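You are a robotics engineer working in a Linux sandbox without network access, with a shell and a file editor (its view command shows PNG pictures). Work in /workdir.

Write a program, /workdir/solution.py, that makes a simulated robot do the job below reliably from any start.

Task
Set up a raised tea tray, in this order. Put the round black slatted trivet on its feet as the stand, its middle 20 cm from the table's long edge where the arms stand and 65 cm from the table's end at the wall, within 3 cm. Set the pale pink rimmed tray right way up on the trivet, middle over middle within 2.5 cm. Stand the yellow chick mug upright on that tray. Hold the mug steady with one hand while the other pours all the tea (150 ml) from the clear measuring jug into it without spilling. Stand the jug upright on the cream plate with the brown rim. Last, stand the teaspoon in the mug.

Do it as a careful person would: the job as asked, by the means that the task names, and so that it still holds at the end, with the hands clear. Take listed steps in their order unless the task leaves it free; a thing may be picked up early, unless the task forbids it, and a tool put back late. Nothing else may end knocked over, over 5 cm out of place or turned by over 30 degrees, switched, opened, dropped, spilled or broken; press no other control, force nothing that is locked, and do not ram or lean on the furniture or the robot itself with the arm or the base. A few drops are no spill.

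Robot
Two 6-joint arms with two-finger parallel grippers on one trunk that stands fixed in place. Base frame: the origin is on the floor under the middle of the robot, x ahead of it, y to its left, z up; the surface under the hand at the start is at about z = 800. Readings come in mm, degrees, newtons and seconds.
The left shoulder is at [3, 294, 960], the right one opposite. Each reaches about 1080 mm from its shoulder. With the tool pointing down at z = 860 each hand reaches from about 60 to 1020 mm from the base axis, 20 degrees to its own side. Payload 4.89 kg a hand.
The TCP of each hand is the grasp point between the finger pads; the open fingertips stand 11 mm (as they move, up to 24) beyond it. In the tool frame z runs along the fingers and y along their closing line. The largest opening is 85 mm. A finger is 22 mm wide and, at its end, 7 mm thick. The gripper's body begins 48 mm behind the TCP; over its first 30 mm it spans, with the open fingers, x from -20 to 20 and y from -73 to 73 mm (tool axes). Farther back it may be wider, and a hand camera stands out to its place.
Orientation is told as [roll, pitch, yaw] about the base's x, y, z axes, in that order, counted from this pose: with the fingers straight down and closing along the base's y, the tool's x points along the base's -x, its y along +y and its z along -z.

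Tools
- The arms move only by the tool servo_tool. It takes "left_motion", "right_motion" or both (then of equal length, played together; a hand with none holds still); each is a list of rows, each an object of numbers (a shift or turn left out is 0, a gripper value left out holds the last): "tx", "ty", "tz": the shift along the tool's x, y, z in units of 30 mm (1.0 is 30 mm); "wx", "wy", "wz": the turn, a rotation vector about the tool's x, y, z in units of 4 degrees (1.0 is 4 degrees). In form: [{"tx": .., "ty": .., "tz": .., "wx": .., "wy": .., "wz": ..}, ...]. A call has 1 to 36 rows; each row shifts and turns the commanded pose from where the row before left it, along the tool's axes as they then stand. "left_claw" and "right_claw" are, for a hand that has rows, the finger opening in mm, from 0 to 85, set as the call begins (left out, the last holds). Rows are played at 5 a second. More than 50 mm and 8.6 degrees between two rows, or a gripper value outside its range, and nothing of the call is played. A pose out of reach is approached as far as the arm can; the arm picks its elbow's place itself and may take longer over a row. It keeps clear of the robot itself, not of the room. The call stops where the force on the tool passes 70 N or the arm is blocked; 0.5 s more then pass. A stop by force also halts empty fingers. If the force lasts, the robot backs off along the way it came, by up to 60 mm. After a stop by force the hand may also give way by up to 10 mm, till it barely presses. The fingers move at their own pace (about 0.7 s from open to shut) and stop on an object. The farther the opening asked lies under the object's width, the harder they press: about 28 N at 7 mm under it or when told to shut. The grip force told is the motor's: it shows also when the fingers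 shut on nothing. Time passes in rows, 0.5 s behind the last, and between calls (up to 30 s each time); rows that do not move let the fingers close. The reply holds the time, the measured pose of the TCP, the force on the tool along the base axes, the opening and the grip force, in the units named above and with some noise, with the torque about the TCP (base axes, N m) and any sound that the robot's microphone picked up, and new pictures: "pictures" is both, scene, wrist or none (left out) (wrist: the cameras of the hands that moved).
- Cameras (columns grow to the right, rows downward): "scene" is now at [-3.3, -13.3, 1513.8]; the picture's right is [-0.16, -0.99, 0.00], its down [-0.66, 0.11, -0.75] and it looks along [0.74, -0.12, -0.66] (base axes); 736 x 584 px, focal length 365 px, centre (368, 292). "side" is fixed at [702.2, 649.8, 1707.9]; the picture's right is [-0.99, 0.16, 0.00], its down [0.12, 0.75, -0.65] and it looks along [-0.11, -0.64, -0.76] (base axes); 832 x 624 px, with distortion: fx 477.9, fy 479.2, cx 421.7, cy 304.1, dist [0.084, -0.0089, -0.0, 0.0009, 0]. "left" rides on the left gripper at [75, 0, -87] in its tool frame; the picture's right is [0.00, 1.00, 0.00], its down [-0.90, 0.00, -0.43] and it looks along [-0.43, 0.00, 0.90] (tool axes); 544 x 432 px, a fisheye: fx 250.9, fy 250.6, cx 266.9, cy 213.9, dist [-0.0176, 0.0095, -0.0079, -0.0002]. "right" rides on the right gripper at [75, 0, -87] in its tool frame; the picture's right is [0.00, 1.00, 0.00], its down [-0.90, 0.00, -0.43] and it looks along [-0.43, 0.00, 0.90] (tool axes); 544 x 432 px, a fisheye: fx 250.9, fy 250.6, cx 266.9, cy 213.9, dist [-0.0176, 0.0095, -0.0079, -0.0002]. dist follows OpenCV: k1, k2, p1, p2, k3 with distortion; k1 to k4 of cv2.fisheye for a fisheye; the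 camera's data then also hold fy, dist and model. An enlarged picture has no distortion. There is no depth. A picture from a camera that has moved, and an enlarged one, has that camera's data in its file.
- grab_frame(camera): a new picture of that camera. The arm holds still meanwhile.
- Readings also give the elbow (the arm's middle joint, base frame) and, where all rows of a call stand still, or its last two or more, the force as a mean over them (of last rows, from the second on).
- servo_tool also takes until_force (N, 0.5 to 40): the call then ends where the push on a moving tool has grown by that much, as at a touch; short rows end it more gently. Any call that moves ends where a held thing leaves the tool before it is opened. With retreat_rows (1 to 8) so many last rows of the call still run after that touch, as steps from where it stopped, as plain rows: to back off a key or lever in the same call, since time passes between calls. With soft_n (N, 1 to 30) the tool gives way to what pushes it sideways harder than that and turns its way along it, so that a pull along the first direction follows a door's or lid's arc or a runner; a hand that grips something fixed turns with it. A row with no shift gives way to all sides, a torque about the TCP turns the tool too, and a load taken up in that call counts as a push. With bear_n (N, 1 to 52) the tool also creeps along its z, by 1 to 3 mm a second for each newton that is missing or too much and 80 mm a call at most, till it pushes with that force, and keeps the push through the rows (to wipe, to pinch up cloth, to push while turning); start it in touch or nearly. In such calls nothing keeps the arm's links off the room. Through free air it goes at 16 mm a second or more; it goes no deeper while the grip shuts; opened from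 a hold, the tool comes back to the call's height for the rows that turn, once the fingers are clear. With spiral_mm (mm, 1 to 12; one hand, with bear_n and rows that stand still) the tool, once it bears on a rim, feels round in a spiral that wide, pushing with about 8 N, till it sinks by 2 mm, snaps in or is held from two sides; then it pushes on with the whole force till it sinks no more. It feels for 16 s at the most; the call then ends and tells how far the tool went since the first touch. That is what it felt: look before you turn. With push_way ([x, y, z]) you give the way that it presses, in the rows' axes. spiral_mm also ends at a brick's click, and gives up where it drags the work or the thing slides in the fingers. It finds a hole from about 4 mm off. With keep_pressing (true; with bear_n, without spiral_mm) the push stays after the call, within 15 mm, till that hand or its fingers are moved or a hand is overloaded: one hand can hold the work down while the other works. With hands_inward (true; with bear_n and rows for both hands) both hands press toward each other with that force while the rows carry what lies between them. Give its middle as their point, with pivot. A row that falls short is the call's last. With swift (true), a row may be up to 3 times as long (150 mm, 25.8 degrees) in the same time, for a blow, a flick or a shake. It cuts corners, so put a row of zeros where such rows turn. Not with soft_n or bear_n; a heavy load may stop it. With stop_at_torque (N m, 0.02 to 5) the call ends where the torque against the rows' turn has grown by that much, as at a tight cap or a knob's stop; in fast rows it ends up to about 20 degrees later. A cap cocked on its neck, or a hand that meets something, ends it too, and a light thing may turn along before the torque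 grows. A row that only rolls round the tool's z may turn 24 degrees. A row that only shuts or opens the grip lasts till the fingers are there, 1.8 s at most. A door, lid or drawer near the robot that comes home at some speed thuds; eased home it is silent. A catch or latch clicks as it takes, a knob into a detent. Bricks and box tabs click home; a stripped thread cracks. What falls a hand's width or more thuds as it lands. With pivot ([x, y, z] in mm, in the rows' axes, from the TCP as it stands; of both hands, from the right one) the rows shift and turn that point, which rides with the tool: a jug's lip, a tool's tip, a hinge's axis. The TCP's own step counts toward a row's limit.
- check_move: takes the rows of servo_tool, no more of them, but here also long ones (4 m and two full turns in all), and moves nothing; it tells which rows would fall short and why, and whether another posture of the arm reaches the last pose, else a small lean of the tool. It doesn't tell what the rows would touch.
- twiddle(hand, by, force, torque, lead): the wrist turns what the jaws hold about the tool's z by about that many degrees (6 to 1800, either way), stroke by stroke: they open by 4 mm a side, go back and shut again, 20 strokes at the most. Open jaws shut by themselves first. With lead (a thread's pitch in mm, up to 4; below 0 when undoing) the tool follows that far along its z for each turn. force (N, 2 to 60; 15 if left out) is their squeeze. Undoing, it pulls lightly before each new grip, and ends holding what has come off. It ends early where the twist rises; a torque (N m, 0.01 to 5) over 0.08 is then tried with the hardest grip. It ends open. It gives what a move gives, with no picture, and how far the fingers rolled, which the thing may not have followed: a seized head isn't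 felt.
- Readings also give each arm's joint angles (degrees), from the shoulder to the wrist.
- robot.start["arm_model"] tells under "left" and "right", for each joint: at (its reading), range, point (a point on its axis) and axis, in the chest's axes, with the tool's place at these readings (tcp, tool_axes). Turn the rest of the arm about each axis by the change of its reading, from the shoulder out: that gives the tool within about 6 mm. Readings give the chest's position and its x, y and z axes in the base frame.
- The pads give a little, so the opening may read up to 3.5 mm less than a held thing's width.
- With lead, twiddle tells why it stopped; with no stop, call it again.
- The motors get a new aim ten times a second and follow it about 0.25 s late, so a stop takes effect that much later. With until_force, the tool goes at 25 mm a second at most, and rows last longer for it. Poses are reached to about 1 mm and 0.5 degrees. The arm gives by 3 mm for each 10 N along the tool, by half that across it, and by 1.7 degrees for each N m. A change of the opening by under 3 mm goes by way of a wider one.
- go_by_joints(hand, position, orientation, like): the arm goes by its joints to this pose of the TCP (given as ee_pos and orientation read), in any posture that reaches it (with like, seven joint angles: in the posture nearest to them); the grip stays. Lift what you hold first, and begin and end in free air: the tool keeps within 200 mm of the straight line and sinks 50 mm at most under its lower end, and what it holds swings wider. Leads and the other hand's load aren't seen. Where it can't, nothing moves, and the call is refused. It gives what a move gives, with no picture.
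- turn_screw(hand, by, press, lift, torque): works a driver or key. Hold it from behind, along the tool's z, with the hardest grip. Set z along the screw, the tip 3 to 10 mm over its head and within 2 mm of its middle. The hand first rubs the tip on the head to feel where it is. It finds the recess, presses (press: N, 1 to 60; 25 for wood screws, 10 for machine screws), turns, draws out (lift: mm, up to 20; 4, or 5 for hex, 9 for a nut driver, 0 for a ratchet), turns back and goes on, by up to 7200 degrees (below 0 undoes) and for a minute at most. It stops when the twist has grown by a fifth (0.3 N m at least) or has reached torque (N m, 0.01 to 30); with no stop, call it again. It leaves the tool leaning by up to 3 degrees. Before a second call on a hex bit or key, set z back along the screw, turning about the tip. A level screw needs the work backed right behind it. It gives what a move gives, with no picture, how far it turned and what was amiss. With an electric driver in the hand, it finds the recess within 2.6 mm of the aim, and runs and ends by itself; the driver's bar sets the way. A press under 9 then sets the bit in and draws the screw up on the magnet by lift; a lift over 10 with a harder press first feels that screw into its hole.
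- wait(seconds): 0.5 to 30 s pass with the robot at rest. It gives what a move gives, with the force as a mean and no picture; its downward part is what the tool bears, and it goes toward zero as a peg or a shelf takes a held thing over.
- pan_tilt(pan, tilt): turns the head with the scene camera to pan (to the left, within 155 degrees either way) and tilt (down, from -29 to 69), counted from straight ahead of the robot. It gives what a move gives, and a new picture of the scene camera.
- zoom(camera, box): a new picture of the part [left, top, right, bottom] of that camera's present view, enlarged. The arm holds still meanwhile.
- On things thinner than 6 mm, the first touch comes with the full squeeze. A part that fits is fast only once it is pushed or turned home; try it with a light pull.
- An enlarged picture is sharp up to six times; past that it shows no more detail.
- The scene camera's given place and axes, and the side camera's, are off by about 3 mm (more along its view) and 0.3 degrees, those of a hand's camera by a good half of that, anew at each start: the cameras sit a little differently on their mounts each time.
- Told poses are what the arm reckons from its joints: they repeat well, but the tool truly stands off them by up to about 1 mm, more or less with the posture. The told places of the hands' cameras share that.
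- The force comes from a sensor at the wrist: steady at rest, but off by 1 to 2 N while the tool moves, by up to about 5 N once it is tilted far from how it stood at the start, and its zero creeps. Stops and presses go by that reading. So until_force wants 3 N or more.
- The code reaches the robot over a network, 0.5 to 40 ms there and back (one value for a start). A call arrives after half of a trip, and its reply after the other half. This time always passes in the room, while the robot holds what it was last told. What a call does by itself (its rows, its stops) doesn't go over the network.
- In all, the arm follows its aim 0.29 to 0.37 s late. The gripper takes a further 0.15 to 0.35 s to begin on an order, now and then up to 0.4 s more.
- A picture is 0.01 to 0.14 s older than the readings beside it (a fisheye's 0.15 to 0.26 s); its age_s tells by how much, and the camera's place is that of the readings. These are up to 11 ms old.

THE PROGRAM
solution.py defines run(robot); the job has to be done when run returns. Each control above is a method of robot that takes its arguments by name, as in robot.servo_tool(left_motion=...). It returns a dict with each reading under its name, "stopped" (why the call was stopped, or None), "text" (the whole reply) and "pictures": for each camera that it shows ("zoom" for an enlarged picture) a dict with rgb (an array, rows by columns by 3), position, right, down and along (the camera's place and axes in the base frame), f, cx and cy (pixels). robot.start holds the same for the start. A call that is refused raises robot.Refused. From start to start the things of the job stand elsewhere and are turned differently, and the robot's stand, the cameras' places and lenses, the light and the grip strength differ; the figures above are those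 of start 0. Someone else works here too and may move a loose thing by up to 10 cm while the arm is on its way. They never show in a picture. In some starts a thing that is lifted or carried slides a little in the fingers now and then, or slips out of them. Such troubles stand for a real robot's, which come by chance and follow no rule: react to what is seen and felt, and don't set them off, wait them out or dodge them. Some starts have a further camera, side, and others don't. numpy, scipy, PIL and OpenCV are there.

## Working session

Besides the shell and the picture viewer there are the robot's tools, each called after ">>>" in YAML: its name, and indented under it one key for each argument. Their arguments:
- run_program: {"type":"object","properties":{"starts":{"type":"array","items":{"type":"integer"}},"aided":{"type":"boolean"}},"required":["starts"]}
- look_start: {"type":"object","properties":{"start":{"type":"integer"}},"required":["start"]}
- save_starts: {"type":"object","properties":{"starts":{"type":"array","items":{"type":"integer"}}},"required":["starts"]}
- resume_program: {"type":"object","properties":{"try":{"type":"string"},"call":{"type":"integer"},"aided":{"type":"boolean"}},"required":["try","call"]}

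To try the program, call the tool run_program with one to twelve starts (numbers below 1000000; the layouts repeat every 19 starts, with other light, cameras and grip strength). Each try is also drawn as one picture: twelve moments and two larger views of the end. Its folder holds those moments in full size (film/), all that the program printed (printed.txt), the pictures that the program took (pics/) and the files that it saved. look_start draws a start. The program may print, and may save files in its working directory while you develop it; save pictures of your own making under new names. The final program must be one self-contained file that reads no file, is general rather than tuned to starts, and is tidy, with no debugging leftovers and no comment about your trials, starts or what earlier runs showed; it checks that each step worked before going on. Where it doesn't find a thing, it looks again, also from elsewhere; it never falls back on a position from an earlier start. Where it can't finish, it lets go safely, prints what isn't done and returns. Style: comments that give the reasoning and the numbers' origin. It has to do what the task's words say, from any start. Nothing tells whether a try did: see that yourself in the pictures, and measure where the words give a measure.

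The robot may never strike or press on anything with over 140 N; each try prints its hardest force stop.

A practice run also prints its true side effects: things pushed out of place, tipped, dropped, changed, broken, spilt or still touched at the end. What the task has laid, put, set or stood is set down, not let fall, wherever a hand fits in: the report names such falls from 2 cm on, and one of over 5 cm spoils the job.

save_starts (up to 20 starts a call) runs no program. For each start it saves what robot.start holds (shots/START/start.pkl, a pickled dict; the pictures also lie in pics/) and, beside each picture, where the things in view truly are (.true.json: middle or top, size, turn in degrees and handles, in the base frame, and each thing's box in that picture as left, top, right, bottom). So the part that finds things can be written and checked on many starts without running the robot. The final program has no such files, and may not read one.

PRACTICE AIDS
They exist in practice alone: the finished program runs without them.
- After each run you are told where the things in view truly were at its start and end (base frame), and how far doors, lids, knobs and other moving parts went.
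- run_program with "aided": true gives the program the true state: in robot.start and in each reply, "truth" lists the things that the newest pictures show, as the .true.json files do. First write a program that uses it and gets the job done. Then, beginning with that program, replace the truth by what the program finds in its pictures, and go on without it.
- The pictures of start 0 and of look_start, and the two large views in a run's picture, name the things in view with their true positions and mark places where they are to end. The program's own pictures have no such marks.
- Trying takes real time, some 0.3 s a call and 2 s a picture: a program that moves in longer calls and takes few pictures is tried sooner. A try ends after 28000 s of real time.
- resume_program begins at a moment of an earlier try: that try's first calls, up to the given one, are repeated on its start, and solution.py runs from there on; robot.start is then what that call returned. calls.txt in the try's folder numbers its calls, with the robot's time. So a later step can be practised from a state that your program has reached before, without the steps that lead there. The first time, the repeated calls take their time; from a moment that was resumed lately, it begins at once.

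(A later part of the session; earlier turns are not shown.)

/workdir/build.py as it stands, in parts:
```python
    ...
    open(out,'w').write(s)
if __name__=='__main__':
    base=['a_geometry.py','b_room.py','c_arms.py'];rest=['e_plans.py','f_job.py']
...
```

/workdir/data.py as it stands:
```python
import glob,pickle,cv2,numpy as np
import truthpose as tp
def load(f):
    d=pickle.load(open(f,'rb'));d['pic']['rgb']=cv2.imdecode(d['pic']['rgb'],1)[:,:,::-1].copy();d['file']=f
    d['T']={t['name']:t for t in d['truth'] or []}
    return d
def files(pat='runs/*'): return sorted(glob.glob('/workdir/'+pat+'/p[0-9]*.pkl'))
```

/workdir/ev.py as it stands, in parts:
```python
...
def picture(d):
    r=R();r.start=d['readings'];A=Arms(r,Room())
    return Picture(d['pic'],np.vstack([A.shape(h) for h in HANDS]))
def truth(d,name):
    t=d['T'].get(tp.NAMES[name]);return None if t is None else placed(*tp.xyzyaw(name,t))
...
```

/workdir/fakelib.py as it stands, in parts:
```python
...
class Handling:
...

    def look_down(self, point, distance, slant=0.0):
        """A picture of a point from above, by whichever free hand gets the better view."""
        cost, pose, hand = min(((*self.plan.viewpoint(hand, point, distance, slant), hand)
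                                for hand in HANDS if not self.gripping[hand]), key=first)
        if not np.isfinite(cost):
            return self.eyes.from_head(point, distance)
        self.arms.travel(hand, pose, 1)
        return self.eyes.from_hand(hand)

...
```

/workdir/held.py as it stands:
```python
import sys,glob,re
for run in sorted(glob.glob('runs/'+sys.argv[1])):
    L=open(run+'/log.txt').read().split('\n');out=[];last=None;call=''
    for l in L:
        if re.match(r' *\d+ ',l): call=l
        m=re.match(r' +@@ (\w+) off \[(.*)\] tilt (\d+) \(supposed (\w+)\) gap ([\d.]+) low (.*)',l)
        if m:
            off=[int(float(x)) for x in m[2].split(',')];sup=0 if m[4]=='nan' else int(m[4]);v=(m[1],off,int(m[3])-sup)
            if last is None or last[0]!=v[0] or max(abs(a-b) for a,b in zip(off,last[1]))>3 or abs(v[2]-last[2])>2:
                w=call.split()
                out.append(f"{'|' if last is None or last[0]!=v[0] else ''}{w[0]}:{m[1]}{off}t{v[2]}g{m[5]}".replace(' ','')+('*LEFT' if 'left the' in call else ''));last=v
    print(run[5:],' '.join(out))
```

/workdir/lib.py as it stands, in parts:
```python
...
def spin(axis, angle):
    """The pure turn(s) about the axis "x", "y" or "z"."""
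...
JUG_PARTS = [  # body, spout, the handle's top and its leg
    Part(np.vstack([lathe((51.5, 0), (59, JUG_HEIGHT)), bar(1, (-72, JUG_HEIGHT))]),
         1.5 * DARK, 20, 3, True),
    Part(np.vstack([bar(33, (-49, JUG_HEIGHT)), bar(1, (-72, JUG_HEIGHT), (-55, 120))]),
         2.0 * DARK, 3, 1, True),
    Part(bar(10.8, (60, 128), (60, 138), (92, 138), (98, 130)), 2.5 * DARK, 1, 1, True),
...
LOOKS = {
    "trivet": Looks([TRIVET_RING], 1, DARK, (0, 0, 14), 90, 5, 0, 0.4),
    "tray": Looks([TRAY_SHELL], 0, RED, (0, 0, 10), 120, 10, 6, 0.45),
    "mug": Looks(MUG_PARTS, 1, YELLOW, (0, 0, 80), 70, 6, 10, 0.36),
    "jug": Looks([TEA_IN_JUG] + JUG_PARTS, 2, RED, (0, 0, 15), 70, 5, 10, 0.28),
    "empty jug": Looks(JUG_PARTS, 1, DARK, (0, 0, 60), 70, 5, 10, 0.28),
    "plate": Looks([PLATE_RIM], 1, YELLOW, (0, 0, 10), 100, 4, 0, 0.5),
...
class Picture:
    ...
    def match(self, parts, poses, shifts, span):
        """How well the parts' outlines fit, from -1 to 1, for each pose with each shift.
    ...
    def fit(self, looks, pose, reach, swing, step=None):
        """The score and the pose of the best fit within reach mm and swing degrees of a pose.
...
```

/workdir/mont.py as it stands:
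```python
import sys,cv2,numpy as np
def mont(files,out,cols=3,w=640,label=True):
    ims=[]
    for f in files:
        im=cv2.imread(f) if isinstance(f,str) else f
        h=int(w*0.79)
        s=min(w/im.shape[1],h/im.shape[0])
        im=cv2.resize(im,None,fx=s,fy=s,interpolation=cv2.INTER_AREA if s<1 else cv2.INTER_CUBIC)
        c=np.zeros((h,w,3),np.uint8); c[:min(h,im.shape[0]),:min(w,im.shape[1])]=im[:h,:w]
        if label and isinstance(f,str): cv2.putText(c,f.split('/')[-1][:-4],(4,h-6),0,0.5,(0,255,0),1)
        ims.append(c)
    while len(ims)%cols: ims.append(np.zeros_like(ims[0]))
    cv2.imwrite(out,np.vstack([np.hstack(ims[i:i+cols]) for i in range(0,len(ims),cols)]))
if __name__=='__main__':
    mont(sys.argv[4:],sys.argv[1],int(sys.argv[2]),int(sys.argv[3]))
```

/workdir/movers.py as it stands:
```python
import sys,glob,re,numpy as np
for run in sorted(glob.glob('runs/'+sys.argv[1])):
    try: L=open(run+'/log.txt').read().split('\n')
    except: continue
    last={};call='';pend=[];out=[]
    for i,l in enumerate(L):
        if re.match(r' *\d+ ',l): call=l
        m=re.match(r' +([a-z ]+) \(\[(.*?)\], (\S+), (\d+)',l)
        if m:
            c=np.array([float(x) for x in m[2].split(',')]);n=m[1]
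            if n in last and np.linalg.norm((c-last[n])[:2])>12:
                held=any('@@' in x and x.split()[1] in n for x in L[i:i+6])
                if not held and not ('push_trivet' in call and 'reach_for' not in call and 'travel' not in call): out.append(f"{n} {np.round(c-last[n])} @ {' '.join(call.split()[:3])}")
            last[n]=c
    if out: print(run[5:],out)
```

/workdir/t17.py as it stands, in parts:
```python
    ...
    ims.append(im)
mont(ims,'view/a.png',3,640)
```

>>> run_program:
  starts: [113,114,115,116,117,118,119,120,121,122,123,124]
  aided: true

```text
start 113: the program ran to its end; ended at 427 s after 173 calls; force stops 0; side effects: none; picture: runs/020_start113/film.png
truly, at the start (base frame, mm): trivet middle [552.0, 60.0, 809.0], turned -113.0 degrees; back table top [740.0, 84.0, 800.0], turned 90.0 degrees; small tray middle [662.0, -400.0, 810.0], turned 90.0 degrees; chick mug middle [891.0, -390.0, 857.0], turned -88.0 degrees; measuring jug middle [905.0, -28.0, 872.0], turned -64.0 degrees; side plate middle [837.0, 257.0, 809.0], turned -80.0 degrees; teaspoon middle [915.0, -239.0, 807.0], turned 158.0 degrees
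truly, at the end (base frame, mm): trivet middle [633.0, -28.0, 809.0], turned -114.0 degrees; back table top [740.0, 84.0, 800.0], turned 90.0 degrees; small tray middle [633.0, -28.0, 828.0], turned 90.0 degrees; chick mug middle [633.0, -50.0, 878.0], turned -21.0 degrees; measuring jug middle [837.0, 276.0, 877.0], turned 108.0 degrees; side plate middle [837.0, 257.0, 809.0], turned -80.0 degrees; teaspoon middle [648.0, -31.0, 893.0], turned -178.0 degrees
truly, parts that move: lamp head turns from -30 (shut) to 50 (open) degrees: -0.4 at the start, -0.4 to -0.4 on the way, -0.4 at the end; lamp button slides from 0 (shut) to 2 (open) mm: -0 at the start, -0 to -0 on the way, -0 at the end; thermometer button slides from 0 (shut) to 2 (open) mm: -0 at the start, -0 to -0 on the way, -0 at the end
All steps are done.
calls 173 clock 427.2 cpu 39.8

start 114: the program ran to its end; ended at 443 s after 183 calls; force stops 0; side effects: none; picture: runs/020_start114/film.png
truly, at the start (base frame, mm): trivet middle [508.0, 70.0, 809.0], turned -96.0 degrees; back table top [740.0, 134.0, 800.0], turned 90.0 degrees; small tray middle [579.0, -463.0, 810.0], turned 90.0 degrees; chick mug middle [819.0, -469.0, 857.0], turned 176.0 degrees; measuring jug middle [893.0, 63.0, 872.0], turned -176.0 degrees; side plate middle [822.0, 307.0, 809.0], turned 27.0 degrees; teaspoon middle [838.0, -85.0, 807.0], turned -176.0 degrees; lamp head middle [952.0, -452.0, 1135.0], turned to -0.4 degrees (shut -30.0, open 50.0)
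truly, at the end (base frame, mm): trivet middle [632.0, 26.0, 809.0], turned -98.0 degrees; back table top [740.0, 134.0, 800.0], turned 90.0 degrees; small tray middle [634.0, 27.0, 828.0], turned 90.0 degrees; chick mug middle [646.0, 7.0, 878.0], turned -24.0 degrees; measuring jug middle [820.0, 321.0, 877.0], turned 108.0 degrees; side plate middle [822.0, 307.0, 809.0], turned 27.0 degrees; teaspoon middle [659.0, 23.0, 892.0], turned -176.0 degrees
truly, parts that move: lamp head turns from -30 (shut) to 50 (open) degrees: -0.4 at the start, -0.4 to -0.4 on the way, -0.4 at the end; lamp button slides from 0 (shut) to 2 (open) mm: -0 at the start, -0 to -0 on the way, -0 at the end; thermometer button slides from 0 (shut) to 2 (open) mm: -0 at the start, -0 to -0 on the way, -0 at the end
Trying to stand the spoon in the mug: the spoon is no longer seen where it was.
All steps are done.
calls 183 clock 443.4 cpu 41.7

start 115: the program ran to its end; ended at 423 s after 174 calls; force stops 0; side effects: none; picture: runs/020_start115/film.png
truly, at the start (base frame, mm): trivet middle [717.0, 206.0, 809.0], turned -125.0 degrees; back table top [790.0, 134.0, 800.0], turned 90.0 degrees; small tray middle [596.0, -394.0, 810.0], turned 90.0 degrees; chick mug middle [873.0, -420.0, 857.0], turned 73.0 degrees; measuring jug middle [965.0, -85.0, 872.0], turned -4.0 degrees; side plate middle [1000.0, 235.0, 809.0], turned -86.0 degrees; teaspoon middle [972.0, -255.0, 807.0], turned -112.0 degrees
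truly, at the end (base frame, mm): trivet middle [681.0, 22.0, 809.0], turned -131.0 degrees; back table top [790.0, 134.0, 800.0], turned 90.0 degrees; small tray middle [678.0, 26.0, 828.0], turned 90.0 degrees; chick mug middle [691.0, 10.0, 878.0], turned -26.0 degrees; measuring jug middle [1000.0, 247.0, 877.0], turned 92.0 degrees; side plate middle [1000.0, 235.0, 809.0], turned -86.0 degrees; teaspoon middle [679.0, 41.0, 892.0], turned -48.0 degrees
truly, parts that move: thermometer button slides from 0 (shut) to 2 (open) mm: -0 at the start, -0 to -0 on the way, -0 at the end; lamp head turns from -30 (shut) to 50 (open) degrees: -0.4 at the start, -0.4 to -0.4 on the way, -0.4 at the end; lamp button slides from 0 (shut) to 2 (open) mm: -0 at the start, -0 to -0 on the way, -0 at the end
All steps are done.
calls 174 clock 422.9 cpu 38.2

start 116: the program ran to its end; ended at 703 s after 291 calls; force stops 0; side effects: none; picture: runs/020_start116/film.png
truly, at the start (base frame, mm): trivet middle [621.0, 10.0, 809.0], turned -128.0 degrees; back table top [790.0, 84.0, 800.0], turned 90.0 degrees; small tray middle [553.0, -410.0, 810.0], turned 90.0 degrees; chick mug middle [896.0, -426.0, 857.0], turned 62.0 degrees; measuring jug middle [922.0, -30.0, 872.0], turned -59.0 degrees; side plate middle [893.0, 262.0, 809.0], turned -88.0 degrees; teaspoon middle [757.0, -244.0, 807.0], turned -29.0 degrees
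truly, at the end (base frame, mm): trivet middle [675.0, -30.0, 809.0], turned -128.0 degrees; back table top [790.0, 84.0, 800.0], turned 90.0 degrees; small tray middle [681.0, -25.0, 828.0], turned 90.0 degrees; chick mug middle [691.0, -38.0, 878.0], turned -20.0 degrees; measuring jug middle [675.0, 264.0, 872.0], turned -99.0 degrees; side plate middle [893.0, 262.0, 809.0], turned -88.0 degrees; teaspoon middle [757.0, -244.0, 807.0], turned -29.0 degrees
truly, parts that move: lamp head turns from -30 (shut) to 50 (open) degrees: -0.4 at the start, -0.4 to -0.4 on the way, -0.4 at the end; lamp button slides from 0 (shut) to 2 (open) mm: -0 at the start, -0 to -0 on the way, -0 at the end; thermometer button slides from 0 (shut) to 2 (open) mm: -0 at the start, -0 to -0 on the way, -0 at the end
Trying to pour the tea into the mug: the jug is not between the fingers (gap 0.0 mm).
Trying to pour the tea into the mug: the jug is no longer seen where it was.
Trying to pour the tea into the mug: the jug is not between the fingers (gap 0.0 mm).
Trying to pour the tea into the mug: the jug is not between the fingers (gap 0.0 mm).
Trying to pour the tea into the mug: the jug is not between the fingers (gap 0.0 mm).
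Trying to pour the tea into the mug: the jug is not between the fingers (gap 0.0 mm).
Trying to pour the tea into the mug: the jug is not between the fingers (gap 0.0 mm).
Not done: pour the tea into the mug; stand the jug on the plate; stand the spoon in the mug.
calls 291 clock 702.8 cpu 47.1

start 117: the program ran to its end; ended at 413 s after 168 calls; force stops 0; side effects: none; picture: runs/020_start117/film.png
truly, at the start (base frame, mm): trivet middle [550.0, 286.0, 809.0], turned 178.0 degrees; back table top [740.0, 134.0, 800.0], turned 90.0 degrees; small tray middle [503.0, -284.0, 810.0], turned 90.0 degrees; chick mug middle [801.0, -560.0, 857.0], turned 58.0 degrees; measuring jug middle [832.0, 52.0, 872.0], turned 107.0 degrees; side plate middle [904.0, 445.0, 809.0], turned -28.0 degrees; teaspoon middle [844.0, -128.0, 807.0], turned 27.0 degrees
truly, at the end (base frame, mm): trivet middle [628.0, 17.0, 809.0], turned 178.0 degrees; back table top [740.0, 134.0, 800.0], turned 90.0 degrees; small tray middle [630.0, 19.0, 828.0], turned 90.0 degrees; chick mug middle [632.0, 4.0, 878.0], turned -34.0 degrees; measuring jug middle [894.0, 456.0, 877.0], turned 137.0 degrees; side plate middle [904.0, 445.0, 809.0], turned -28.0 degrees; teaspoon middle [641.0, 8.0, 893.0], turned 123.0 degrees
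truly, parts that move: lamp head turns from -30 (shut) to 50 (open) degrees: -0.4 at the start, -0.4 to -0.4 on the way, -0.4 at the end; thermometer button slides from 0 (shut) to 2 (open) mm: -0 at the start, -0 to -0 on the way, -0 at the end
Trying to set the tray on the trivet: the tray is no longer seen where it was.
All steps are done.
calls 168 clock 412.9 cpu 36.4

start 118: the program ran to its end; ended at 380 s after 157 calls; force stops 0; side effects: none; picture: runs/020_start118/film.png
truly, at the start (base frame, mm): trivet middle [600.0, 300.0, 809.0], turned 90.0 degrees; back table top [740.0, 184.0, 800.0], turned 90.0 degrees; small tray middle [593.0, -242.0, 810.0], turned 90.0 degrees; chick mug middle [768.0, -499.0, 857.0], turned 1.0 degrees; measuring jug middle [843.0, 56.0, 872.0], turned -23.0 degrees; side plate middle [842.0, 342.0, 809.0], turned -148.0 degrees; teaspoon middle [832.0, -280.0, 807.0], turned -95.0 degrees; lamp head middle [953.0, -402.0, 1135.0], turned to -0.4 degrees (shut -30.0, open 50.0)
truly, at the end (base frame, mm): trivet middle [627.0, 77.0, 809.0], turned 92.0 degrees; back table top [740.0, 184.0, 800.0], turned 90.0 degrees; small tray middle [627.0, 77.0, 828.0], turned 90.0 degrees; chick mug middle [637.0, 63.0, 878.0], turned -1.0 degrees; measuring jug middle [848.0, 351.0, 877.0], turned 75.0 degrees; side plate middle [842.0, 342.0, 809.0], turned -148.0 degrees; teaspoon middle [631.0, 94.0, 892.0], turned -105.0 degrees
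truly, parts that move: lamp head turns from -30 (shut) to 50 (open) degrees: -0.4 at the start, -0.4 to -0.4 on the way, -0.4 at the end; lamp button slides from 0 (shut) to 2 (open) mm: -0 at the start, -0 to -0 on the way, -0 at the end; thermometer button slides from 0 (shut) to 2 (open) mm: -0 at the start, -0 to -0 on the way, -0 at the end
All steps are done.
calls 157 clock 380.4 cpu 37.4

start 119: the program ran to its end; ended at 346 s after 142 calls; force stops 0; side effects: none; picture: runs/020_start119/film.png
truly, at the start (base frame, mm): trivet middle [647.0, 309.0, 809.0], turned 101.0 degrees; back table top [790.0, 134.0, 800.0], turned 90.0 degrees; small tray middle [667.0, -268.0, 810.0], turned 90.0 degrees; chick mug middle [908.0, -332.0, 857.0], turned 45.0 degrees; measuring jug middle [908.0, 55.0, 872.0], turned 64.0 degrees; side plate middle [932.0, 305.0, 809.0], turned -123.0 degrees; teaspoon middle [908.0, -161.0, 807.0], turned 22.0 degrees
truly, at the end (base frame, mm): trivet middle [680.0, 25.0, 809.0], turned 101.0 degrees; back table top [790.0, 134.0, 800.0], turned 90.0 degrees; small tray middle [682.0, 24.0, 828.0], turned 90.0 degrees; chick mug middle [675.0, 19.0, 878.0], turned -15.0 degrees; measuring jug middle [940.0, 318.0, 877.0], turned 76.0 degrees; side plate middle [932.0, 305.0, 809.0], turned -123.0 degrees; teaspoon middle [677.0, 23.0, 892.0], turned 128.0 degrees
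truly, parts that move: lamp head turns from -30 (shut) to 50 (open) degrees: -0.4 at the start, -0.4 to -0.4 on the way, -0.4 at the end; lamp button slides from 0 (shut) to 2 (open) mm: -0 at the start, -0 to -0 on the way, -0 at the end; thermometer button slides from 0 (shut) to 2 (open) mm: -0 at the start, -0 to -0 on the way, -0 at the end
All steps are done.
calls 142 clock 346.1 cpu 30.7

start 120: the program ran to its end; ended at 380 s after 160 calls; force stops 0; side effects: none; picture: runs/020_start120/film.png
truly, at the start (base frame, mm): trivet middle [279.0, 219.0, 809.0], turned -176.0 degrees; back table top [490.0, 184.0, 800.0], turned 90.0 degrees; small tray middle [336.0, -183.0, 810.0], turned 90.0 degrees; chick mug middle [502.0, -510.0, 857.0], turned 132.0 degrees; measuring jug middle [619.0, 87.0, 872.0], turned -125.0 degrees; side plate middle [587.0, 329.0, 809.0], turned 130.0 degrees; teaspoon middle [655.0, -298.0, 807.0], turned -124.0 degrees; lamp head middle [702.0, -402.0, 1135.0], turned to -0.4 degrees (shut -30.0, open 50.0)
truly, at the end (base frame, mm): trivet middle [379.0, 76.0, 809.0], turned -179.0 degrees; back table top [490.0, 184.0, 800.0], turned 90.0 degrees; small tray middle [380.0, 78.0, 828.0], turned 90.0 degrees; chick mug middle [391.0, 63.0, 878.0], turned -19.0 degrees; measuring jug middle [583.0, 344.0, 877.0], turned 122.0 degrees; side plate middle [587.0, 329.0, 809.0], turned 130.0 degrees; teaspoon middle [383.0, 94.0, 891.0], turned -74.0 degrees; lamp head middle [702.0, -402.0, 1135.0], turned to -0.4 degrees (shut -30.0, open 50.0)
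truly, parts that move: lamp head turns from -30 (shut) to 50 (open) degrees: -0.4 at the start, -0.4 to -0.4 on the way, -0.4 at the end; lamp button slides from 0 (shut) to 2 (open) mm: -0 at the start, -0 to -0 on the way, -0 at the end; thermometer button slides from 0 (shut) to 2 (open) mm: -0 at the start, -0 to -0 on the way, -0 at the end
All steps are done.
calls 160 clock 380.1 cpu 38.0

start 121: the program ran to its end; ended at 432 s after 176 calls; force stops 0; side effects: none; picture: runs/020_start121/film.png
truly, at the start (base frame, mm): trivet middle [530.0, 152.0, 809.0], turned 103.0 degrees; back table top [690.0, 84.0, 800.0], turned 90.0 degrees; small tray middle [531.0, -295.0, 810.0], turned 90.0 degrees; chick mug middle [768.0, -489.0, 857.0], turned -169.0 degrees; measuring jug middle [872.0, -17.0, 872.0], turned 113.0 degrees; side plate middle [777.0, 328.0, 809.0], turned 91.0 degrees; teaspoon middle [761.0, -312.0, 807.0], turned -168.0 degrees; lamp head middle [903.0, -502.0, 1135.0], turned to -0.4 degrees (shut -30.0, open 50.0)
truly, at the end (base frame, mm): trivet middle [579.0, -23.0, 809.0], turned 103.0 degrees; back table top [690.0, 84.0, 800.0], turned 90.0 degrees; small tray middle [577.0, -20.0, 828.0], turned 90.0 degrees; chick mug middle [572.0, -39.0, 878.0], turned -23.0 degrees; measuring jug middle [775.0, 340.0, 877.0], turned 92.0 degrees; side plate middle [777.0, 328.0, 809.0], turned 91.0 degrees; teaspoon middle [570.0, -7.0, 891.0], turned -92.0 degrees
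truly, parts that move: lamp head turns from -30 (shut) to 50 (open) degrees: -0.4 at the start, -0.4 to -0.4 on the way, -0.4 at the end; lamp button slides from 0 (shut) to 2 (open) mm: -0 at the start, -0 to -0 on the way, -0 at the end; thermometer button slides from 0 (shut) to 2 (open) mm: -0 at the start, -0 to -0 on the way, -0 at the end
All steps are done.
calls 176 clock 432.1 cpu 43.8

start 122: the program ran to its end; ended at 528 s after 238 calls; force stops 0; side effects: none; picture: runs/020_start122/film.png
truly, at the start (base frame, mm): trivet middle [595.0, 264.0, 809.0], turned -91.0 degrees; back table top [790.0, 134.0, 800.0], turned 90.0 degrees; small tray middle [580.0, -257.0, 810.0], turned 90.0 degrees; chick mug middle [715.0, -544.0, 857.0], turned -135.0 degrees; measuring jug middle [939.0, -128.0, 872.0], turned 21.0 degrees; side plate middle [812.0, 259.0, 809.0], turned 175.0 degrees; teaspoon middle [829.0, -369.0, 807.0], turned 145.0 degrees
truly, at the end (base frame, mm): trivet middle [684.0, 21.0, 809.0], turned -90.0 degrees; back table top [790.0, 134.0, 800.0], turned 90.0 degrees; small tray middle [687.0, 25.0, 828.0], turned 90.0 degrees; chick mug middle [685.0, 13.0, 878.0], turned -22.0 degrees; measuring jug middle [821.0, 271.0, 877.0], turned 77.0 degrees; side plate middle [812.0, 259.0, 809.0], turned 175.0 degrees; teaspoon middle [693.0, 12.0, 892.0], turned 119.0 degrees
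truly, parts that move: lamp head turns from -30 (shut) to 50 (open) degrees: -0.4 at the start, -0.4 to -0.4 on the way, -0.4 at the end; lamp button slides from 0 (shut) to 2 (open) mm: -0 at the start, -0 to -0 on the way, -0 at the end; thermometer button slides from 0 (shut) to 2 (open) mm: -0 at the start, -0 to -0 on the way, -0 at the end
Trying to stand the spoon in the mug: the spoon is no longer seen where it was.
Trying to stand the spoon in the mug: the right arm stopped: stopped in row 6 (right hand): the held thing left the tool; the commanded pose is now the measured one.
Trying to stand the spoon in the mug: the right arm stopped: stopped in row 11 (right hand): the held thing left the tool; the commanded pose is now the measured one.
All steps are done.
calls 238 clock 528.0 cpu 56.1

start 123: the program ran to its end; ended at 359 s after 150 calls; force stops 0; side effects: none; picture: runs/020_start123/film.png
truly, at the start (base frame, mm): trivet middle [657.0, 91.0, 809.0], turned 82.0 degrees; back table top [740.0, 134.0, 800.0], turned 90.0 degrees; small tray middle [535.0, -295.0, 810.0], turned 90.0 degrees; chick mug middle [828.0, -500.0, 857.0], turned -58.0 degrees; measuring jug middle [868.0, 57.0, 872.0], turned 88.0 degrees; side plate middle [884.0, 390.0, 809.0], turned 66.0 degrees; teaspoon middle [904.0, -261.0, 807.0], turned 21.0 degrees; lamp head middle [952.0, -452.0, 1135.0], turned to -0.4 degrees (shut -30.0, open 50.0)
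truly, at the end (base frame, mm): trivet middle [628.0, 20.0, 809.0], turned 87.0 degrees; back table top [740.0, 134.0, 800.0], turned 90.0 degrees; small tray middle [628.0, 22.0, 828.0], turned 90.0 degrees; chick mug middle [624.0, 4.0, 878.0], turned -24.0 degrees; measuring jug middle [880.0, 404.0, 877.0], turned 106.0 degrees; side plate middle [884.0, 390.0, 809.0], turned 66.0 degrees; teaspoon middle [632.0, 8.0, 893.0], turned 130.0 degrees
truly, parts that move: lamp head turns from -30 (shut) to 50 (open) degrees: -0.4 at the start, -0.4 to -0.4 on the way, -0.4 at the end; lamp button slides from 0 (shut) to 2 (open) mm: -0 at the start, -0 to -0 on the way, -0 at the end; thermometer button slides from 0 (shut) to 2 (open) mm: -0 at the start, -0 to -0 on the way, -0 at the end
Trying to put the trivet in its place: the trivet is no longer seen where it was.
All steps are done.
calls 150 clock 358.8 cpu 33.2

start 124: the program ran to its end; ended at 451 s after 185 calls; force stops 0; side effects: none; picture: runs/020_start124/film.png
truly, at the start (base frame, mm): trivet middle [547.0, 257.0, 809.0], turned -57.0 degrees; back table top [740.0, 184.0, 800.0], turned 90.0 degrees; small tray middle [566.0, -302.0, 810.0], turned 90.0 degrees; chick mug middle [842.0, -384.0, 857.0], turned -149.0 degrees; measuring jug middle [914.0, 61.0, 872.0], turned 161.0 degrees; side plate middle [933.0, 330.0, 809.0], turned 83.0 degrees; teaspoon middle [805.0, -160.0, 807.0], turned 118.0 degrees
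truly, at the end (base frame, mm): trivet middle [629.0, 73.0, 809.0], turned -57.0 degrees; back table top [740.0, 184.0, 800.0], turned 90.0 degrees; small tray middle [625.0, 71.0, 828.0], turned 93.0 degrees; chick mug middle [635.0, 51.0, 878.0], turned -17.0 degrees; measuring jug middle [932.0, 345.0, 877.0], turned 108.0 degrees; side plate middle [933.0, 330.0, 809.0], turned 83.0 degrees; teaspoon middle [645.0, 58.0, 892.0], turned 114.0 degrees
truly, parts that move: lamp head turns from -30 (shut) to 50 (open) degrees: -0.4 at the start, -0.4 to -0.4 on the way, -0.4 at the end; lamp button slides from 0 (shut) to 2 (open) mm: -0 at the start, -0 to -0 on the way, -0 at the end; thermometer button slides from 0 (shut) to 2 (open) mm: -0 at the start, -0 to -0 on the way, -0 at the end
Trying to stand the spoon in the mug: the spoon is no longer seen where it was.
All steps are done.
calls 185 clock 451.4 cpu 44.5
```

```bash
cd /workdir; python movers.py '020*' | cut -c1-250; grep -n -E "jug" runs/020_start116/log.txt | grep -E "## locate|measuring" | cut -c1-150 | head -40; python held.py '020*' | cut -c1-420
```

```text
020_start114 ['teaspoon [69. 33.  0.] @ 138 340.7 spoon>move>take>close_on>reach_for>feel']
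020_start117 ['small tray [ 31. -59.   0.] @ 32 78.3 tray>move>take>close_on>reach_for>feel']
020_start122 ['teaspoon [76. 30.  0.] @ 138 334.2 spoon>move>take>close_on>reach_for>feel']
020_start123 ['trivet [-90. -35.   0.] @ 15 32.9 trivet>push_trivet>reach_for>feel']
020_start124 ['teaspoon [-26. -42.   0.] @ 138 353.7 spoon>move>take>close_on>reach_for>feel']
5:        measuring jug ([922.0, -30.0, 872.0], -59.0, 0, [800.0, 945.0])
31:      ## locate jug None
32:      ## locate jug 0.37 at [916.2, -20.6, 800.0] yaw -160.0 err 4.5 mm -101.0 deg
33:      ## locate jug 0.34 at [918.9, -22.3, 800.0] yaw 28.8 err 7.4 mm 87.8 deg
137:      ## locate jug 0.65 at [913.1, -17.9, 800.0] yaw -58.8 err 1.5 mm 0.2 deg
149:        measuring jug ([918.0, -32.0, 873.0], -60.0, 0, [800.0, 946.0])
151:        measuring jug ([919.0, -31.0, 890.0], -60.0, 0, [817.0, 963.0])
154:        measuring jug ([671.0, 268.0, 897.0], -91.0, 0, [824.0, 970.0])
157:        measuring jug ([671.0, 267.0, 873.0], -91.0, 0, [800.0, 946.0])
160:        measuring jug ([671.0, 267.0, 872.0], -91.0, 0, [800.0, 945.0])
165:      ## locate jug 0.54 at [671.5, 281.1, 800.0] yaw 81.9 err 1.4 mm 172.9 deg
189:        measuring jug ([672.0, 267.0, 872.0], -92.0, 0, [800.0, 945.0])
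208:      ## locate jug 0.54 at [672.6, 282.6, 800.0] yaw 82.5 err 0.1 mm 174.5 deg
243:      ## locate jug 0.53 at [672.5, 282.3, 800.0] yaw 83.1 err 0.2 mm 175.1 deg
265:        measuring jug ([673.0, 266.0, 872.0], -94.0, 0, [800.0, 945.0])
283:      ## locate jug 0.53 at [675.1, 281.9, 800.0] yaw 83.8 err 1.1 mm 177.8 deg
323:      ## locate jug 0.54 at [675.4, 281.9, 800.0] yaw 83.8 err 1.4 mm 177.8 deg
345:        measuring jug ([674.0, 265.0, 872.0], -95.0, 0, [800.0, 945.0])
363:      ## locate jug 0.53 at [675.0, 281.0, 800.0] yaw 83.1 err 0.7 mm 178.1 deg
385:        measuring jug ([675.0, 264.0, 872.0], -99.0, 0, [800.0, 945.0])
403:      ## locate jug 0.54 at [677.3, 279.4, 800.0] yaw 85.0 err 0.2 mm -176.0 deg
020_start113 |35:tray[1,0,-8]t5g3.1 40:tray[0,-1,0]t0g3.1 |55:mug[3,-3,1]t4g6.5 61:mug[4,-4,-3]t0g36.0 |79:jug[-3,-1,1]t1g5.6 80:jug[1,0,-5]t3g4.3 82:jug[4,-1,-7]t0g36.0 104:jug[2,-1,-2]t2g9.6 111:jug[1,-7,1]t2g9.6 |144:spoon[-1,0,1]t2g7.8 163:spoon[-7,0,0]t1g7.1 169:spoon[-8,0,-10]t-6g27.9
020_start114 |35:tray[-1,1,-8]t4g3.2 40:tray[-2,2,-1]t0g3.2 |55:mug[1,2,-3]t4g7.0 62:mug[2,5,-5]t0g36.5 |79:jug[1,0,3]t1g4.8 105:jug[1,0,-2]t3g9.6 120:jug[-2,0,-5]t0g32.6 |154:spoon[1,3,3]t91g2.9 157:spoon[-1,12,-1]t18g28.2 171:spoon[-3,0,0]t17g7.0 173:spoon[-1,1,-1]t2g7.0 179:spoon[0,2,-10]t-7g28.2
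020_start115 |36:tray[-1,1,-8]t5g3.2 41:tray[-1,0,-1]t0g3.2 |56:mug[-1,3,-2]t4g6.0 62:mug[-3,5,-4]t0g36.0 |80:jug[0,3,1]t1g4.8 106:jug[1,3,-3]t1g10.4 120:jug[-4,2,-3]t0g33.2 |145:spoon[1,-1,0]t2g8.0 162:spoon[-3,0,0]t0g7.6 170:spoon[5,0,-10]t-6g27.6
020_start116 |34:tray[-6,1,-7]t4g3.2 39:tray[-6,1,-1]t0g3.2 |54:mug[-2,-2,-2]t5g5.5 60:mug[-7,-1,-3]t0g36.0 |77:jug[-1,-1,1]t0g5.2
020_start117 |47:tray[-3,1,-8]t5g3.1 52:tray[-3,1,-1]t0g3.1 |67:mug[-2,2,0]t2g8.5 |90:jug[1,1,3]t1g5.1 116:jug[1,3,-3]t2g9.5 |156:spoon[-2,0,0]t6g7.1 158:spoon[-2,0,1]t0g7.1 164:spoon[5,1,-9]t-6g27.9
020_start118 |35:tray[-1,-1,-7]t4g3.3 40:tray[-1,-1,-1]t0g3.3 |56:mug[-3,0,-1]t3g9.6 62:mug[-2,4,-5]t-1g36.3 |79:jug[-1,4,3]t0g5.0 105:jug[1,-2,-2]t2g9.6 |145:spoon[2,-1,0]t1g7.6 147:spoon[-2,0,-1]t2g7.6 153:spoon[0,-1,-12]t-8g28.1
020_start119 |36:tray[-3,-1,-7]t5g3.1 41:tray[-3,-2,0]t0g3.1 |56:mug[0,-5,-3]t5g5.9 62:mug[-5,-7,-5]t0g36.0 |90:jug[1,1,-2]t2g9.9 97:jug[1,-3,-1]t3g9.6 105:jug[0,-4,-5]t0g32.9 |130:spoon[1,-1,1]t2g7.8 138:spoon[6,-1,-8]t-7g27.9
020_start120 |37:tray[-2,0,-6]t4g3.2 42:tray[-1,-1,0]t0g3.2 |58:mug[1,6,-3]t3g8.8 65:mug[-2,9,-4]t0g36.5 |82:jug[0,2,3]t0g4.8 109:jug[-1,-3,-3]t2g9.5 |148:spoon[2,0,0]t2g7.5 155:spoon[0,0,2]t-1g7.5 156:spoon[2,-1,-11]t-10g28.5
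020_start121 |36:tray[1,-1,-6]t4g3.2 41:tray[1,-1,0]t0g3.2 |56:mug[2,-2,-2]t4g6.5 62:mug[3,-7,-5]t0g35.9 |80:jug[-1,2,1]t0g5.1 108:jug[0,2,-3]t2g10.0 122:jug[-4,2,-5]t0g32.7 |147:spoon[-1,0,0]t0g8.1 172:spoon[0,0,-9]t-9g27.5
020_start122 |35:tray[-2,0,-6]t4g3.1 40:tray[-2,0,0]t0g3.1 |56:mug[1,-6,-4]t4g8.8 62:mug[-1,-9,-5]t0g36.3 |80:jug[-2,1,2]t0g4.8 105:jug[2,0,-4]t2g10.1 120:jug[-1,-1,-6]t-1g32.8 |156:spoon[-1,-1,-17]t13g0.0*LEFT 171:spoon[-3,-3,0]t87g2.7 174:spoon[-3,-11,-3]t13g27.9 188:spoon[-2,0,0]t11g7.6 190:spoon[-78,17,-158]t160g0.0*LEFT 209:spoon[4,0,1]t176g8.0 228:spoon[2,-1,1]t22g7.6 234:spoon[5,0,-15]t36g27.9
020_start123 |44:tray[2,-1,-8]t5g3.2 49:tray[2,-1,0]t0g3.2 |64:mug[4,-3,1]t3g7.2 70:mug[3,-6,-1]t0g36.0 |98:jug[1,-4,-1]t3g10.0 113:jug[0,-3,-1]t0g32.8 |138:spoon[-1,1,1]t-1g7.6 140:spoon[-4,0,0]t2g7.2 146:spoon[5,-1,-10]t-6g27.6
020_start124 |36:tray[-1,-1,-8]t5g3.1 41:tray[-1,-1,0]t0g3.1 |56:mug[3,4,-1]t4g6.7 62:mug[4,5,-4]t0g36.5 |79:jug[-1,2,2]t0g5.3 105:jug[1,-4,-2]t2g9.6 106:jug[0,3,-1]t3g10.1 115:jug[1,-2,-3]t3g10.1 120:jug[1,-4,-6]t0g33.1 |156:spoon[0,0,0]t13g7.9 173:spoon[-4,0,0]t13g7.2 175:spoon[-3,-2,-2]t21g2.9 181:spoon[-2,3,-13]t25g28.1
```

```bash
cd /workdir; cat > t22.py <<'E'
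import pickle
from ev import *
from mont import mont
ims=[]
for f in data.files('runs/020_start116'):
    d=pickle.load(open(f,'rb'))
    if d['note'][0]=='jug' and ('look_down' in d['where'] or 'reach_for' in d['where']):
        d=data.load(f);P=picture(d);T=truth(d,'jug')
        im=d['pic']['rgb'][:,:,::-1].copy();cv2.putText(im,f[-16:]+d['where'][-25:],(4,20),0,0.6,(0,255,0),2);ims.append(im)
mont([ims[i] for i in (0,4,5,7,8,9)],'view/a.png',3,640)
E
python t22.py
```

```text
(no output)
```

View /workdir/view/a.png

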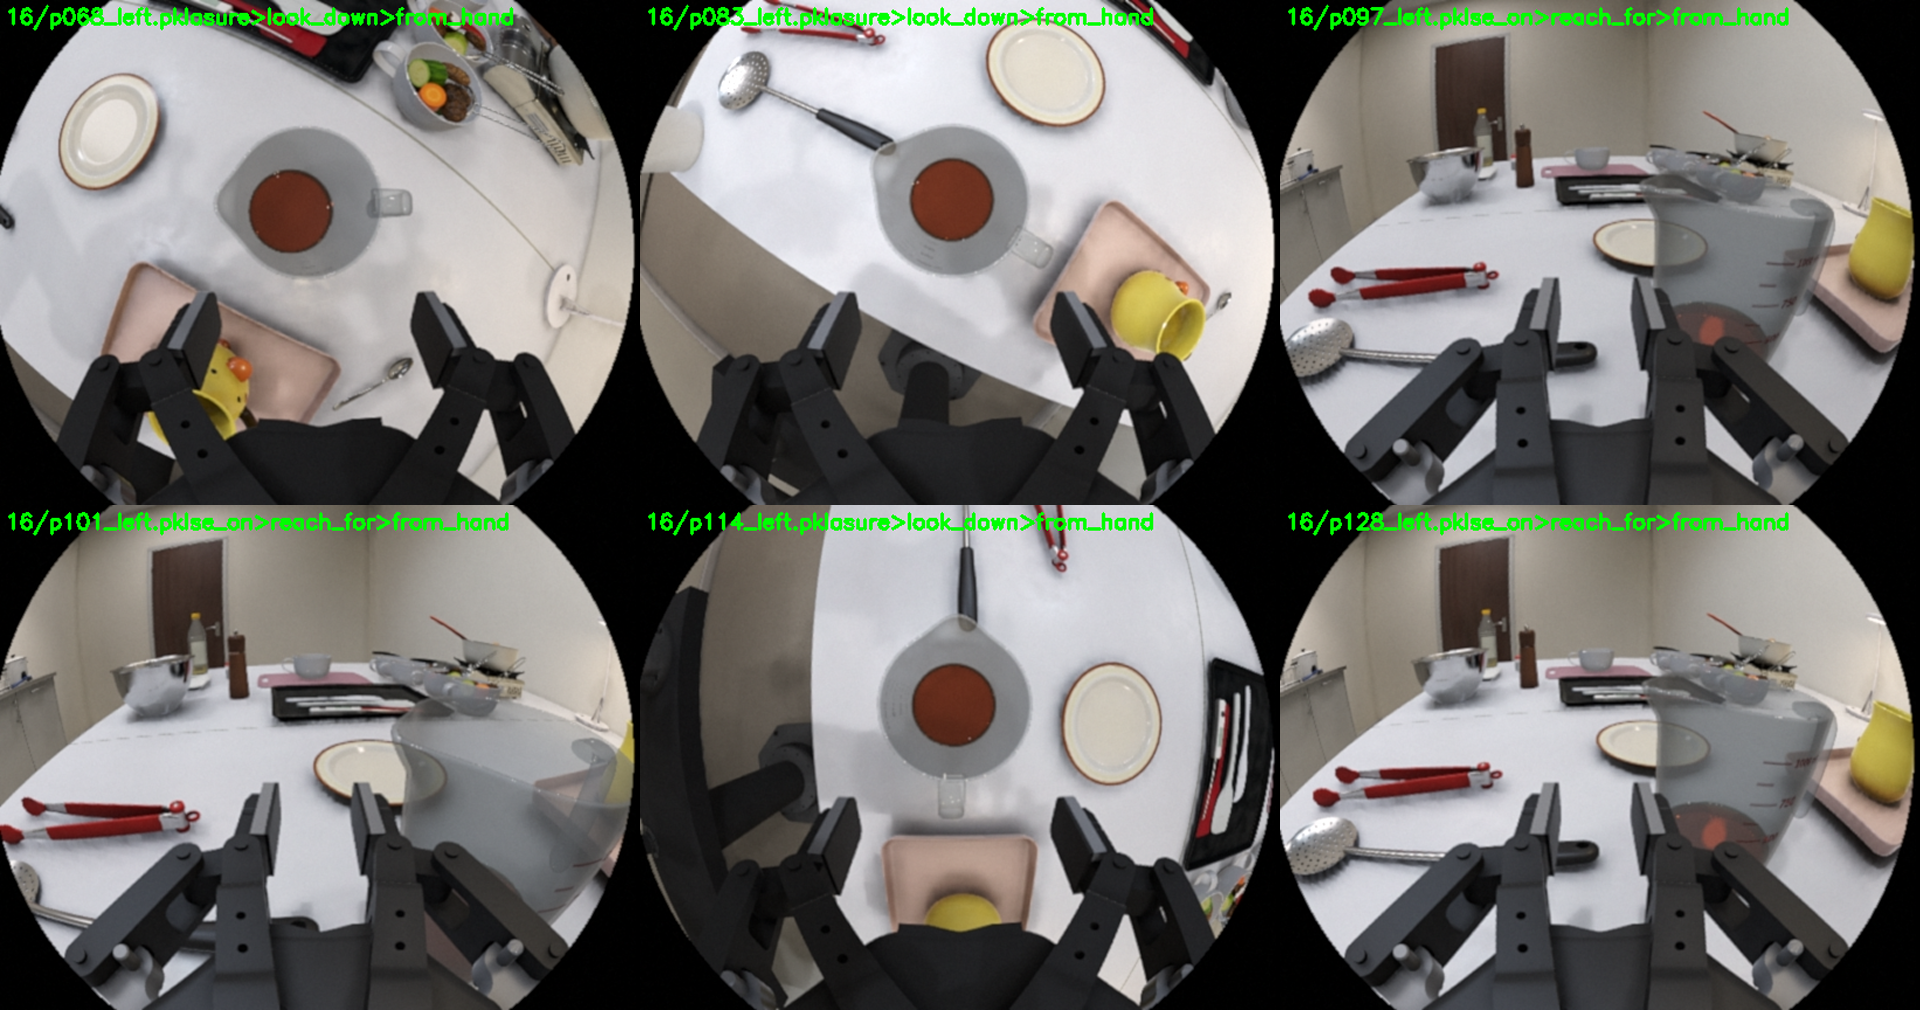

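```bash
cd /workdir; cat > cache.py <<'E'
import pickle,sys,os
from ev import *
def collect(pred,pat='runs/*'):
    out=[]
    for f in data.files(pat):
        d=pickle.load(open(f,'rb'))
        if d.get('truth') and pred(d): out.append(f)
    return out
E
cat > t23.py <<'E'
from cache import *
import lib
if not os.path.exists('jugs.txt') or 'new' in sys.argv:
    open('jugs.txt','w').write('\n'.join(collect(lambda d:d.get('note') and d['note'][0]=='jug' and 'look_down' in d['where'] and d['cam']!='scene')))
F=open('jugs.txt').read().split();print(len(F))
S=[]
for f in F:
    d=data.load(f);T=truth(d,'jug')
    if T is None: continue
    P=picture(d);empty='state' in d and d['state']['emptied'] or T[2,3]>802
    looks=LOOKS['empty jug' if empty else 'jug']
    pose=P.fit(looks,T,6,4,step=2.5)[1]
    S.append((f,P,pose,P.black.copy()))
yaws=np.arange(-180,180,2.5)
def profile(P,pose,parts,span=None):
    return np.array([P.match([p],pose@spin('z',yaws),np.zeros((1,3)),span or 1.5)[:,0] for p in parts])
def report(tag,prof,w):
    m=[]
    for (f,*_),p in zip(S,prof):
        s=np.dot(w,p);m.append((s[np.abs(yaws)<6].max()-s[np.abs(yaws)>20].max(),f[14:-4]))
    m.sort();print(tag,w,'worst',[(round(float(a),2),b) for a,b in m[:3]],'10%%: %.2f median %.2f'%(m[len(m)//10][0],m[len(m)//2][0]),'neg',sum(a<0 for a,b in m))
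if __name__=='__main__':
  for k in (1,5,9,13):
    prof=[]
    for f,P,pose,black in S:
        P.black=cv2.dilate(np.uint8(black),np.ones((k,k),np.uint8))>0
        prof.append(profile(P,pose,JUG_PARTS))
    for w in ([3,1,1,1],[3,2,1,1],[3,3,1,1],[0,1,0,0],[0,0,1,0],[0,0,0,1],[1,0,0,0]): report(k,prof,w)
E
python t23.py new
```

```text
73
1 [3, 1, 1, 1] worst [(-0.29, '020_start116/p233_left'), (-0.25, '020_start116/p202_left'), (-0.09, '020_start116/p264_left')] 10%: 0.35 median 1.18 neg 4
1 [3, 2, 1, 1] worst [(-0.29, '020_start116/p233_left'), (-0.24, '020_start116/p202_left'), (0.02, '020_start116/p264_left')] 10%: 0.31 median 1.21 neg 2
1 [3, 3, 1, 1] worst [(-0.29, '020_start116/p233_left'), (-0.23, '020_start116/p202_left'), (-0.02, '020_start116/p114_left')] 10%: 0.28 median 1.24 neg 3
1 [0, 1, 0, 0] worst [(-0.27, '018_start109/p127_left'), (-0.23, '018_start103/p127_left'), (-0.23, '015_start12/p142_left')] 10%: -0.17 median 0.00 neg 36
1 [0, 0, 1, 0] worst [(-0.29, '020_start116/p264_left'), (-0.24, '020_start116/p202_left'), (-0.2, '020_start116/p233_left')] 10%: 0.12 median 0.38 neg 7
1 [0, 0, 0, 1] worst [(-0.43, '020_start116/p233_left'), (-0.41, '020_start116/p171_left'), (-0.4, '020_start116/p202_left')] 10%: -0.07 median 0.33 neg 8
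1 [1, 0, 0, 0] worst [(-0.02, '020_start115/p131_left'), (-0.0, '018_start103/p127_left'), (0.03, '018_start100/p111_left')] 10%: 0.06 median 0.10 neg 2
5 [3, 1, 1, 1] worst [(-0.06, '020_start116/p233_left'), (-0.05, '020_start116/p202_left'), (-0.02, '020_start116/p264_left')] 10%: 0.36 median 1.19 neg 3
5 [3, 2, 1, 1] worst [(-0.1, '020_start116/p233_left'), (-0.06, '020_start116/p202_left'), (0.06, '020_start116/p264_left')] 10%: 0.33 median 1.21 neg 2
5 [3, 3, 1, 1] worst [(-0.15, '020_start116/p233_left'), (-0.07, '020_start116/p202_left'), (0.1, '020_start116/p114_left')] 10%: 0.36 median 1.24 neg 2
5 [0, 1, 0, 0] worst [(-0.27, '018_start109/p127_left'), (-0.23, '015_start12/p142_left'), (-0.21, '018_start103/p127_left')] 10%: -0.17 median -0.01 neg 39
5 [0, 0, 1, 0] worst [(-0.25, '020_start116/p264_left'), (-0.15, '020_start116/p202_left'), (-0.12, '020_start116/p233_left')] 10%: 0.14 median 0.38 neg 5
5 [0, 0, 0, 1] worst [(-0.31, '020_start116/p264_left'), (-0.29, '020_start116/p171_left'), (-0.28, '020_start116/p233_left')] 10%: -0.00 median 0.33 neg 8
5 [1, 0, 0, 0] worst [(-0.01, '020_start115/p131_left'), (0.01, '018_start103/p127_left'), (0.03, '018_start100/p111_left')] 10%: 0.06 median 0.10 neg 1
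9 [3, 1, 1, 1] worst [(-0.11, '020_start116/p233_left'), (0.01, '020_start116/p202_left'), (0.12, '020_start116/p264_left')] 10%: 0.42 median 1.20 neg 1
9 [3, 2, 1, 1] worst [(-0.18, '020_start116/p233_left'), (-0.02, '020_start116/p202_left'), (0.12, '020_start116/p114_left')] 10%: 0.38 median 1.22 neg 2
9 [3, 3, 1, 1] worst [(-0.25, '020_start116/p233_left'), (-0.06, '020_start116/p202_left'), (0.07, '020_start116/p114_left')] 10%: 0.40 median 1.24 neg 2
9 [0, 1, 0, 0] worst [(-0.27, '018_start109/p127_left'), (-0.23, '015_start12/p142_left'), (-0.2, '015_start7/p146_left')] 10%: -0.17 median -0.01 neg 39
9 [0, 0, 1, 0] worst [(-0.19, '020_start116/p264_left'), (-0.14, '020_start116/p202_left'), (-0.11, '020_start116/p233_left')] 10%: 0.14 median 0.38 neg 5
9 [0, 0, 0, 1] worst [(-0.27, '020_start116/p171_left'), (-0.26, '020_start116/p264_left'), (-0.23, '020_start116/p233_left')] 10%: -0.00 median 0.33 neg 8
9 [1, 0, 0, 0] worst [(0.0, '020_start115/p131_left'), (0.03, '018_start103/p127_left'), (0.03, '018_start100/p111_left')] 10%: 0.06 median 0.10 neg 0
13 [3, 1, 1, 1] worst [(-0.02, '020_start116/p233_left'), (0.02, '020_start116/p202_left'), (0.09, '020_start116/p171_left')] 10%: 0.50 median 1.19 neg 1
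13 [3, 2, 1, 1] worst [(-0.07, '020_start116/p233_left'), (-0.02, '020_start116/p202_left'), (0.1, '020_start116/p171_left')] 10%: 0.45 median 1.22 neg 2
13 [3, 3, 1, 1] worst [(-0.14, '020_start116/p233_left'), (-0.07, '020_start116/p202_left'), (0.1, '020_start116/p114_left')] 10%: 0.41 median 1.24 neg 2
13 [0, 1, 0, 0] worst [(-0.27, '018_start109/p127_left'), (-0.23, '015_start12/p142_left'), (-0.2, '015_start7/p146_left')] 10%: -0.17 median -0.01 neg 39
13 [0, 0, 1, 0] worst [(-0.18, '020_start116/p264_left'), (-0.09, '020_start116/p202_left'), (-0.08, '020_start116/p233_left')] 10%: 0.11 median 0.38 neg 5
13 [0, 0, 0, 1] worst [(-0.28, '020_start116/p171_left'), (-0.22, '020_start116/p233_left'), (-0.2, '020_start116/p202_left')] 10%: 0.05 median 0.33 neg 7
13 [1, 0, 0, 0] worst [(-0.01, '020_start115/p131_left'), (0.03, '018_start103/p127_left'), (0.03, '018_start100/p111_left')] 10%: 0.06 median 0.10 neg 1
```

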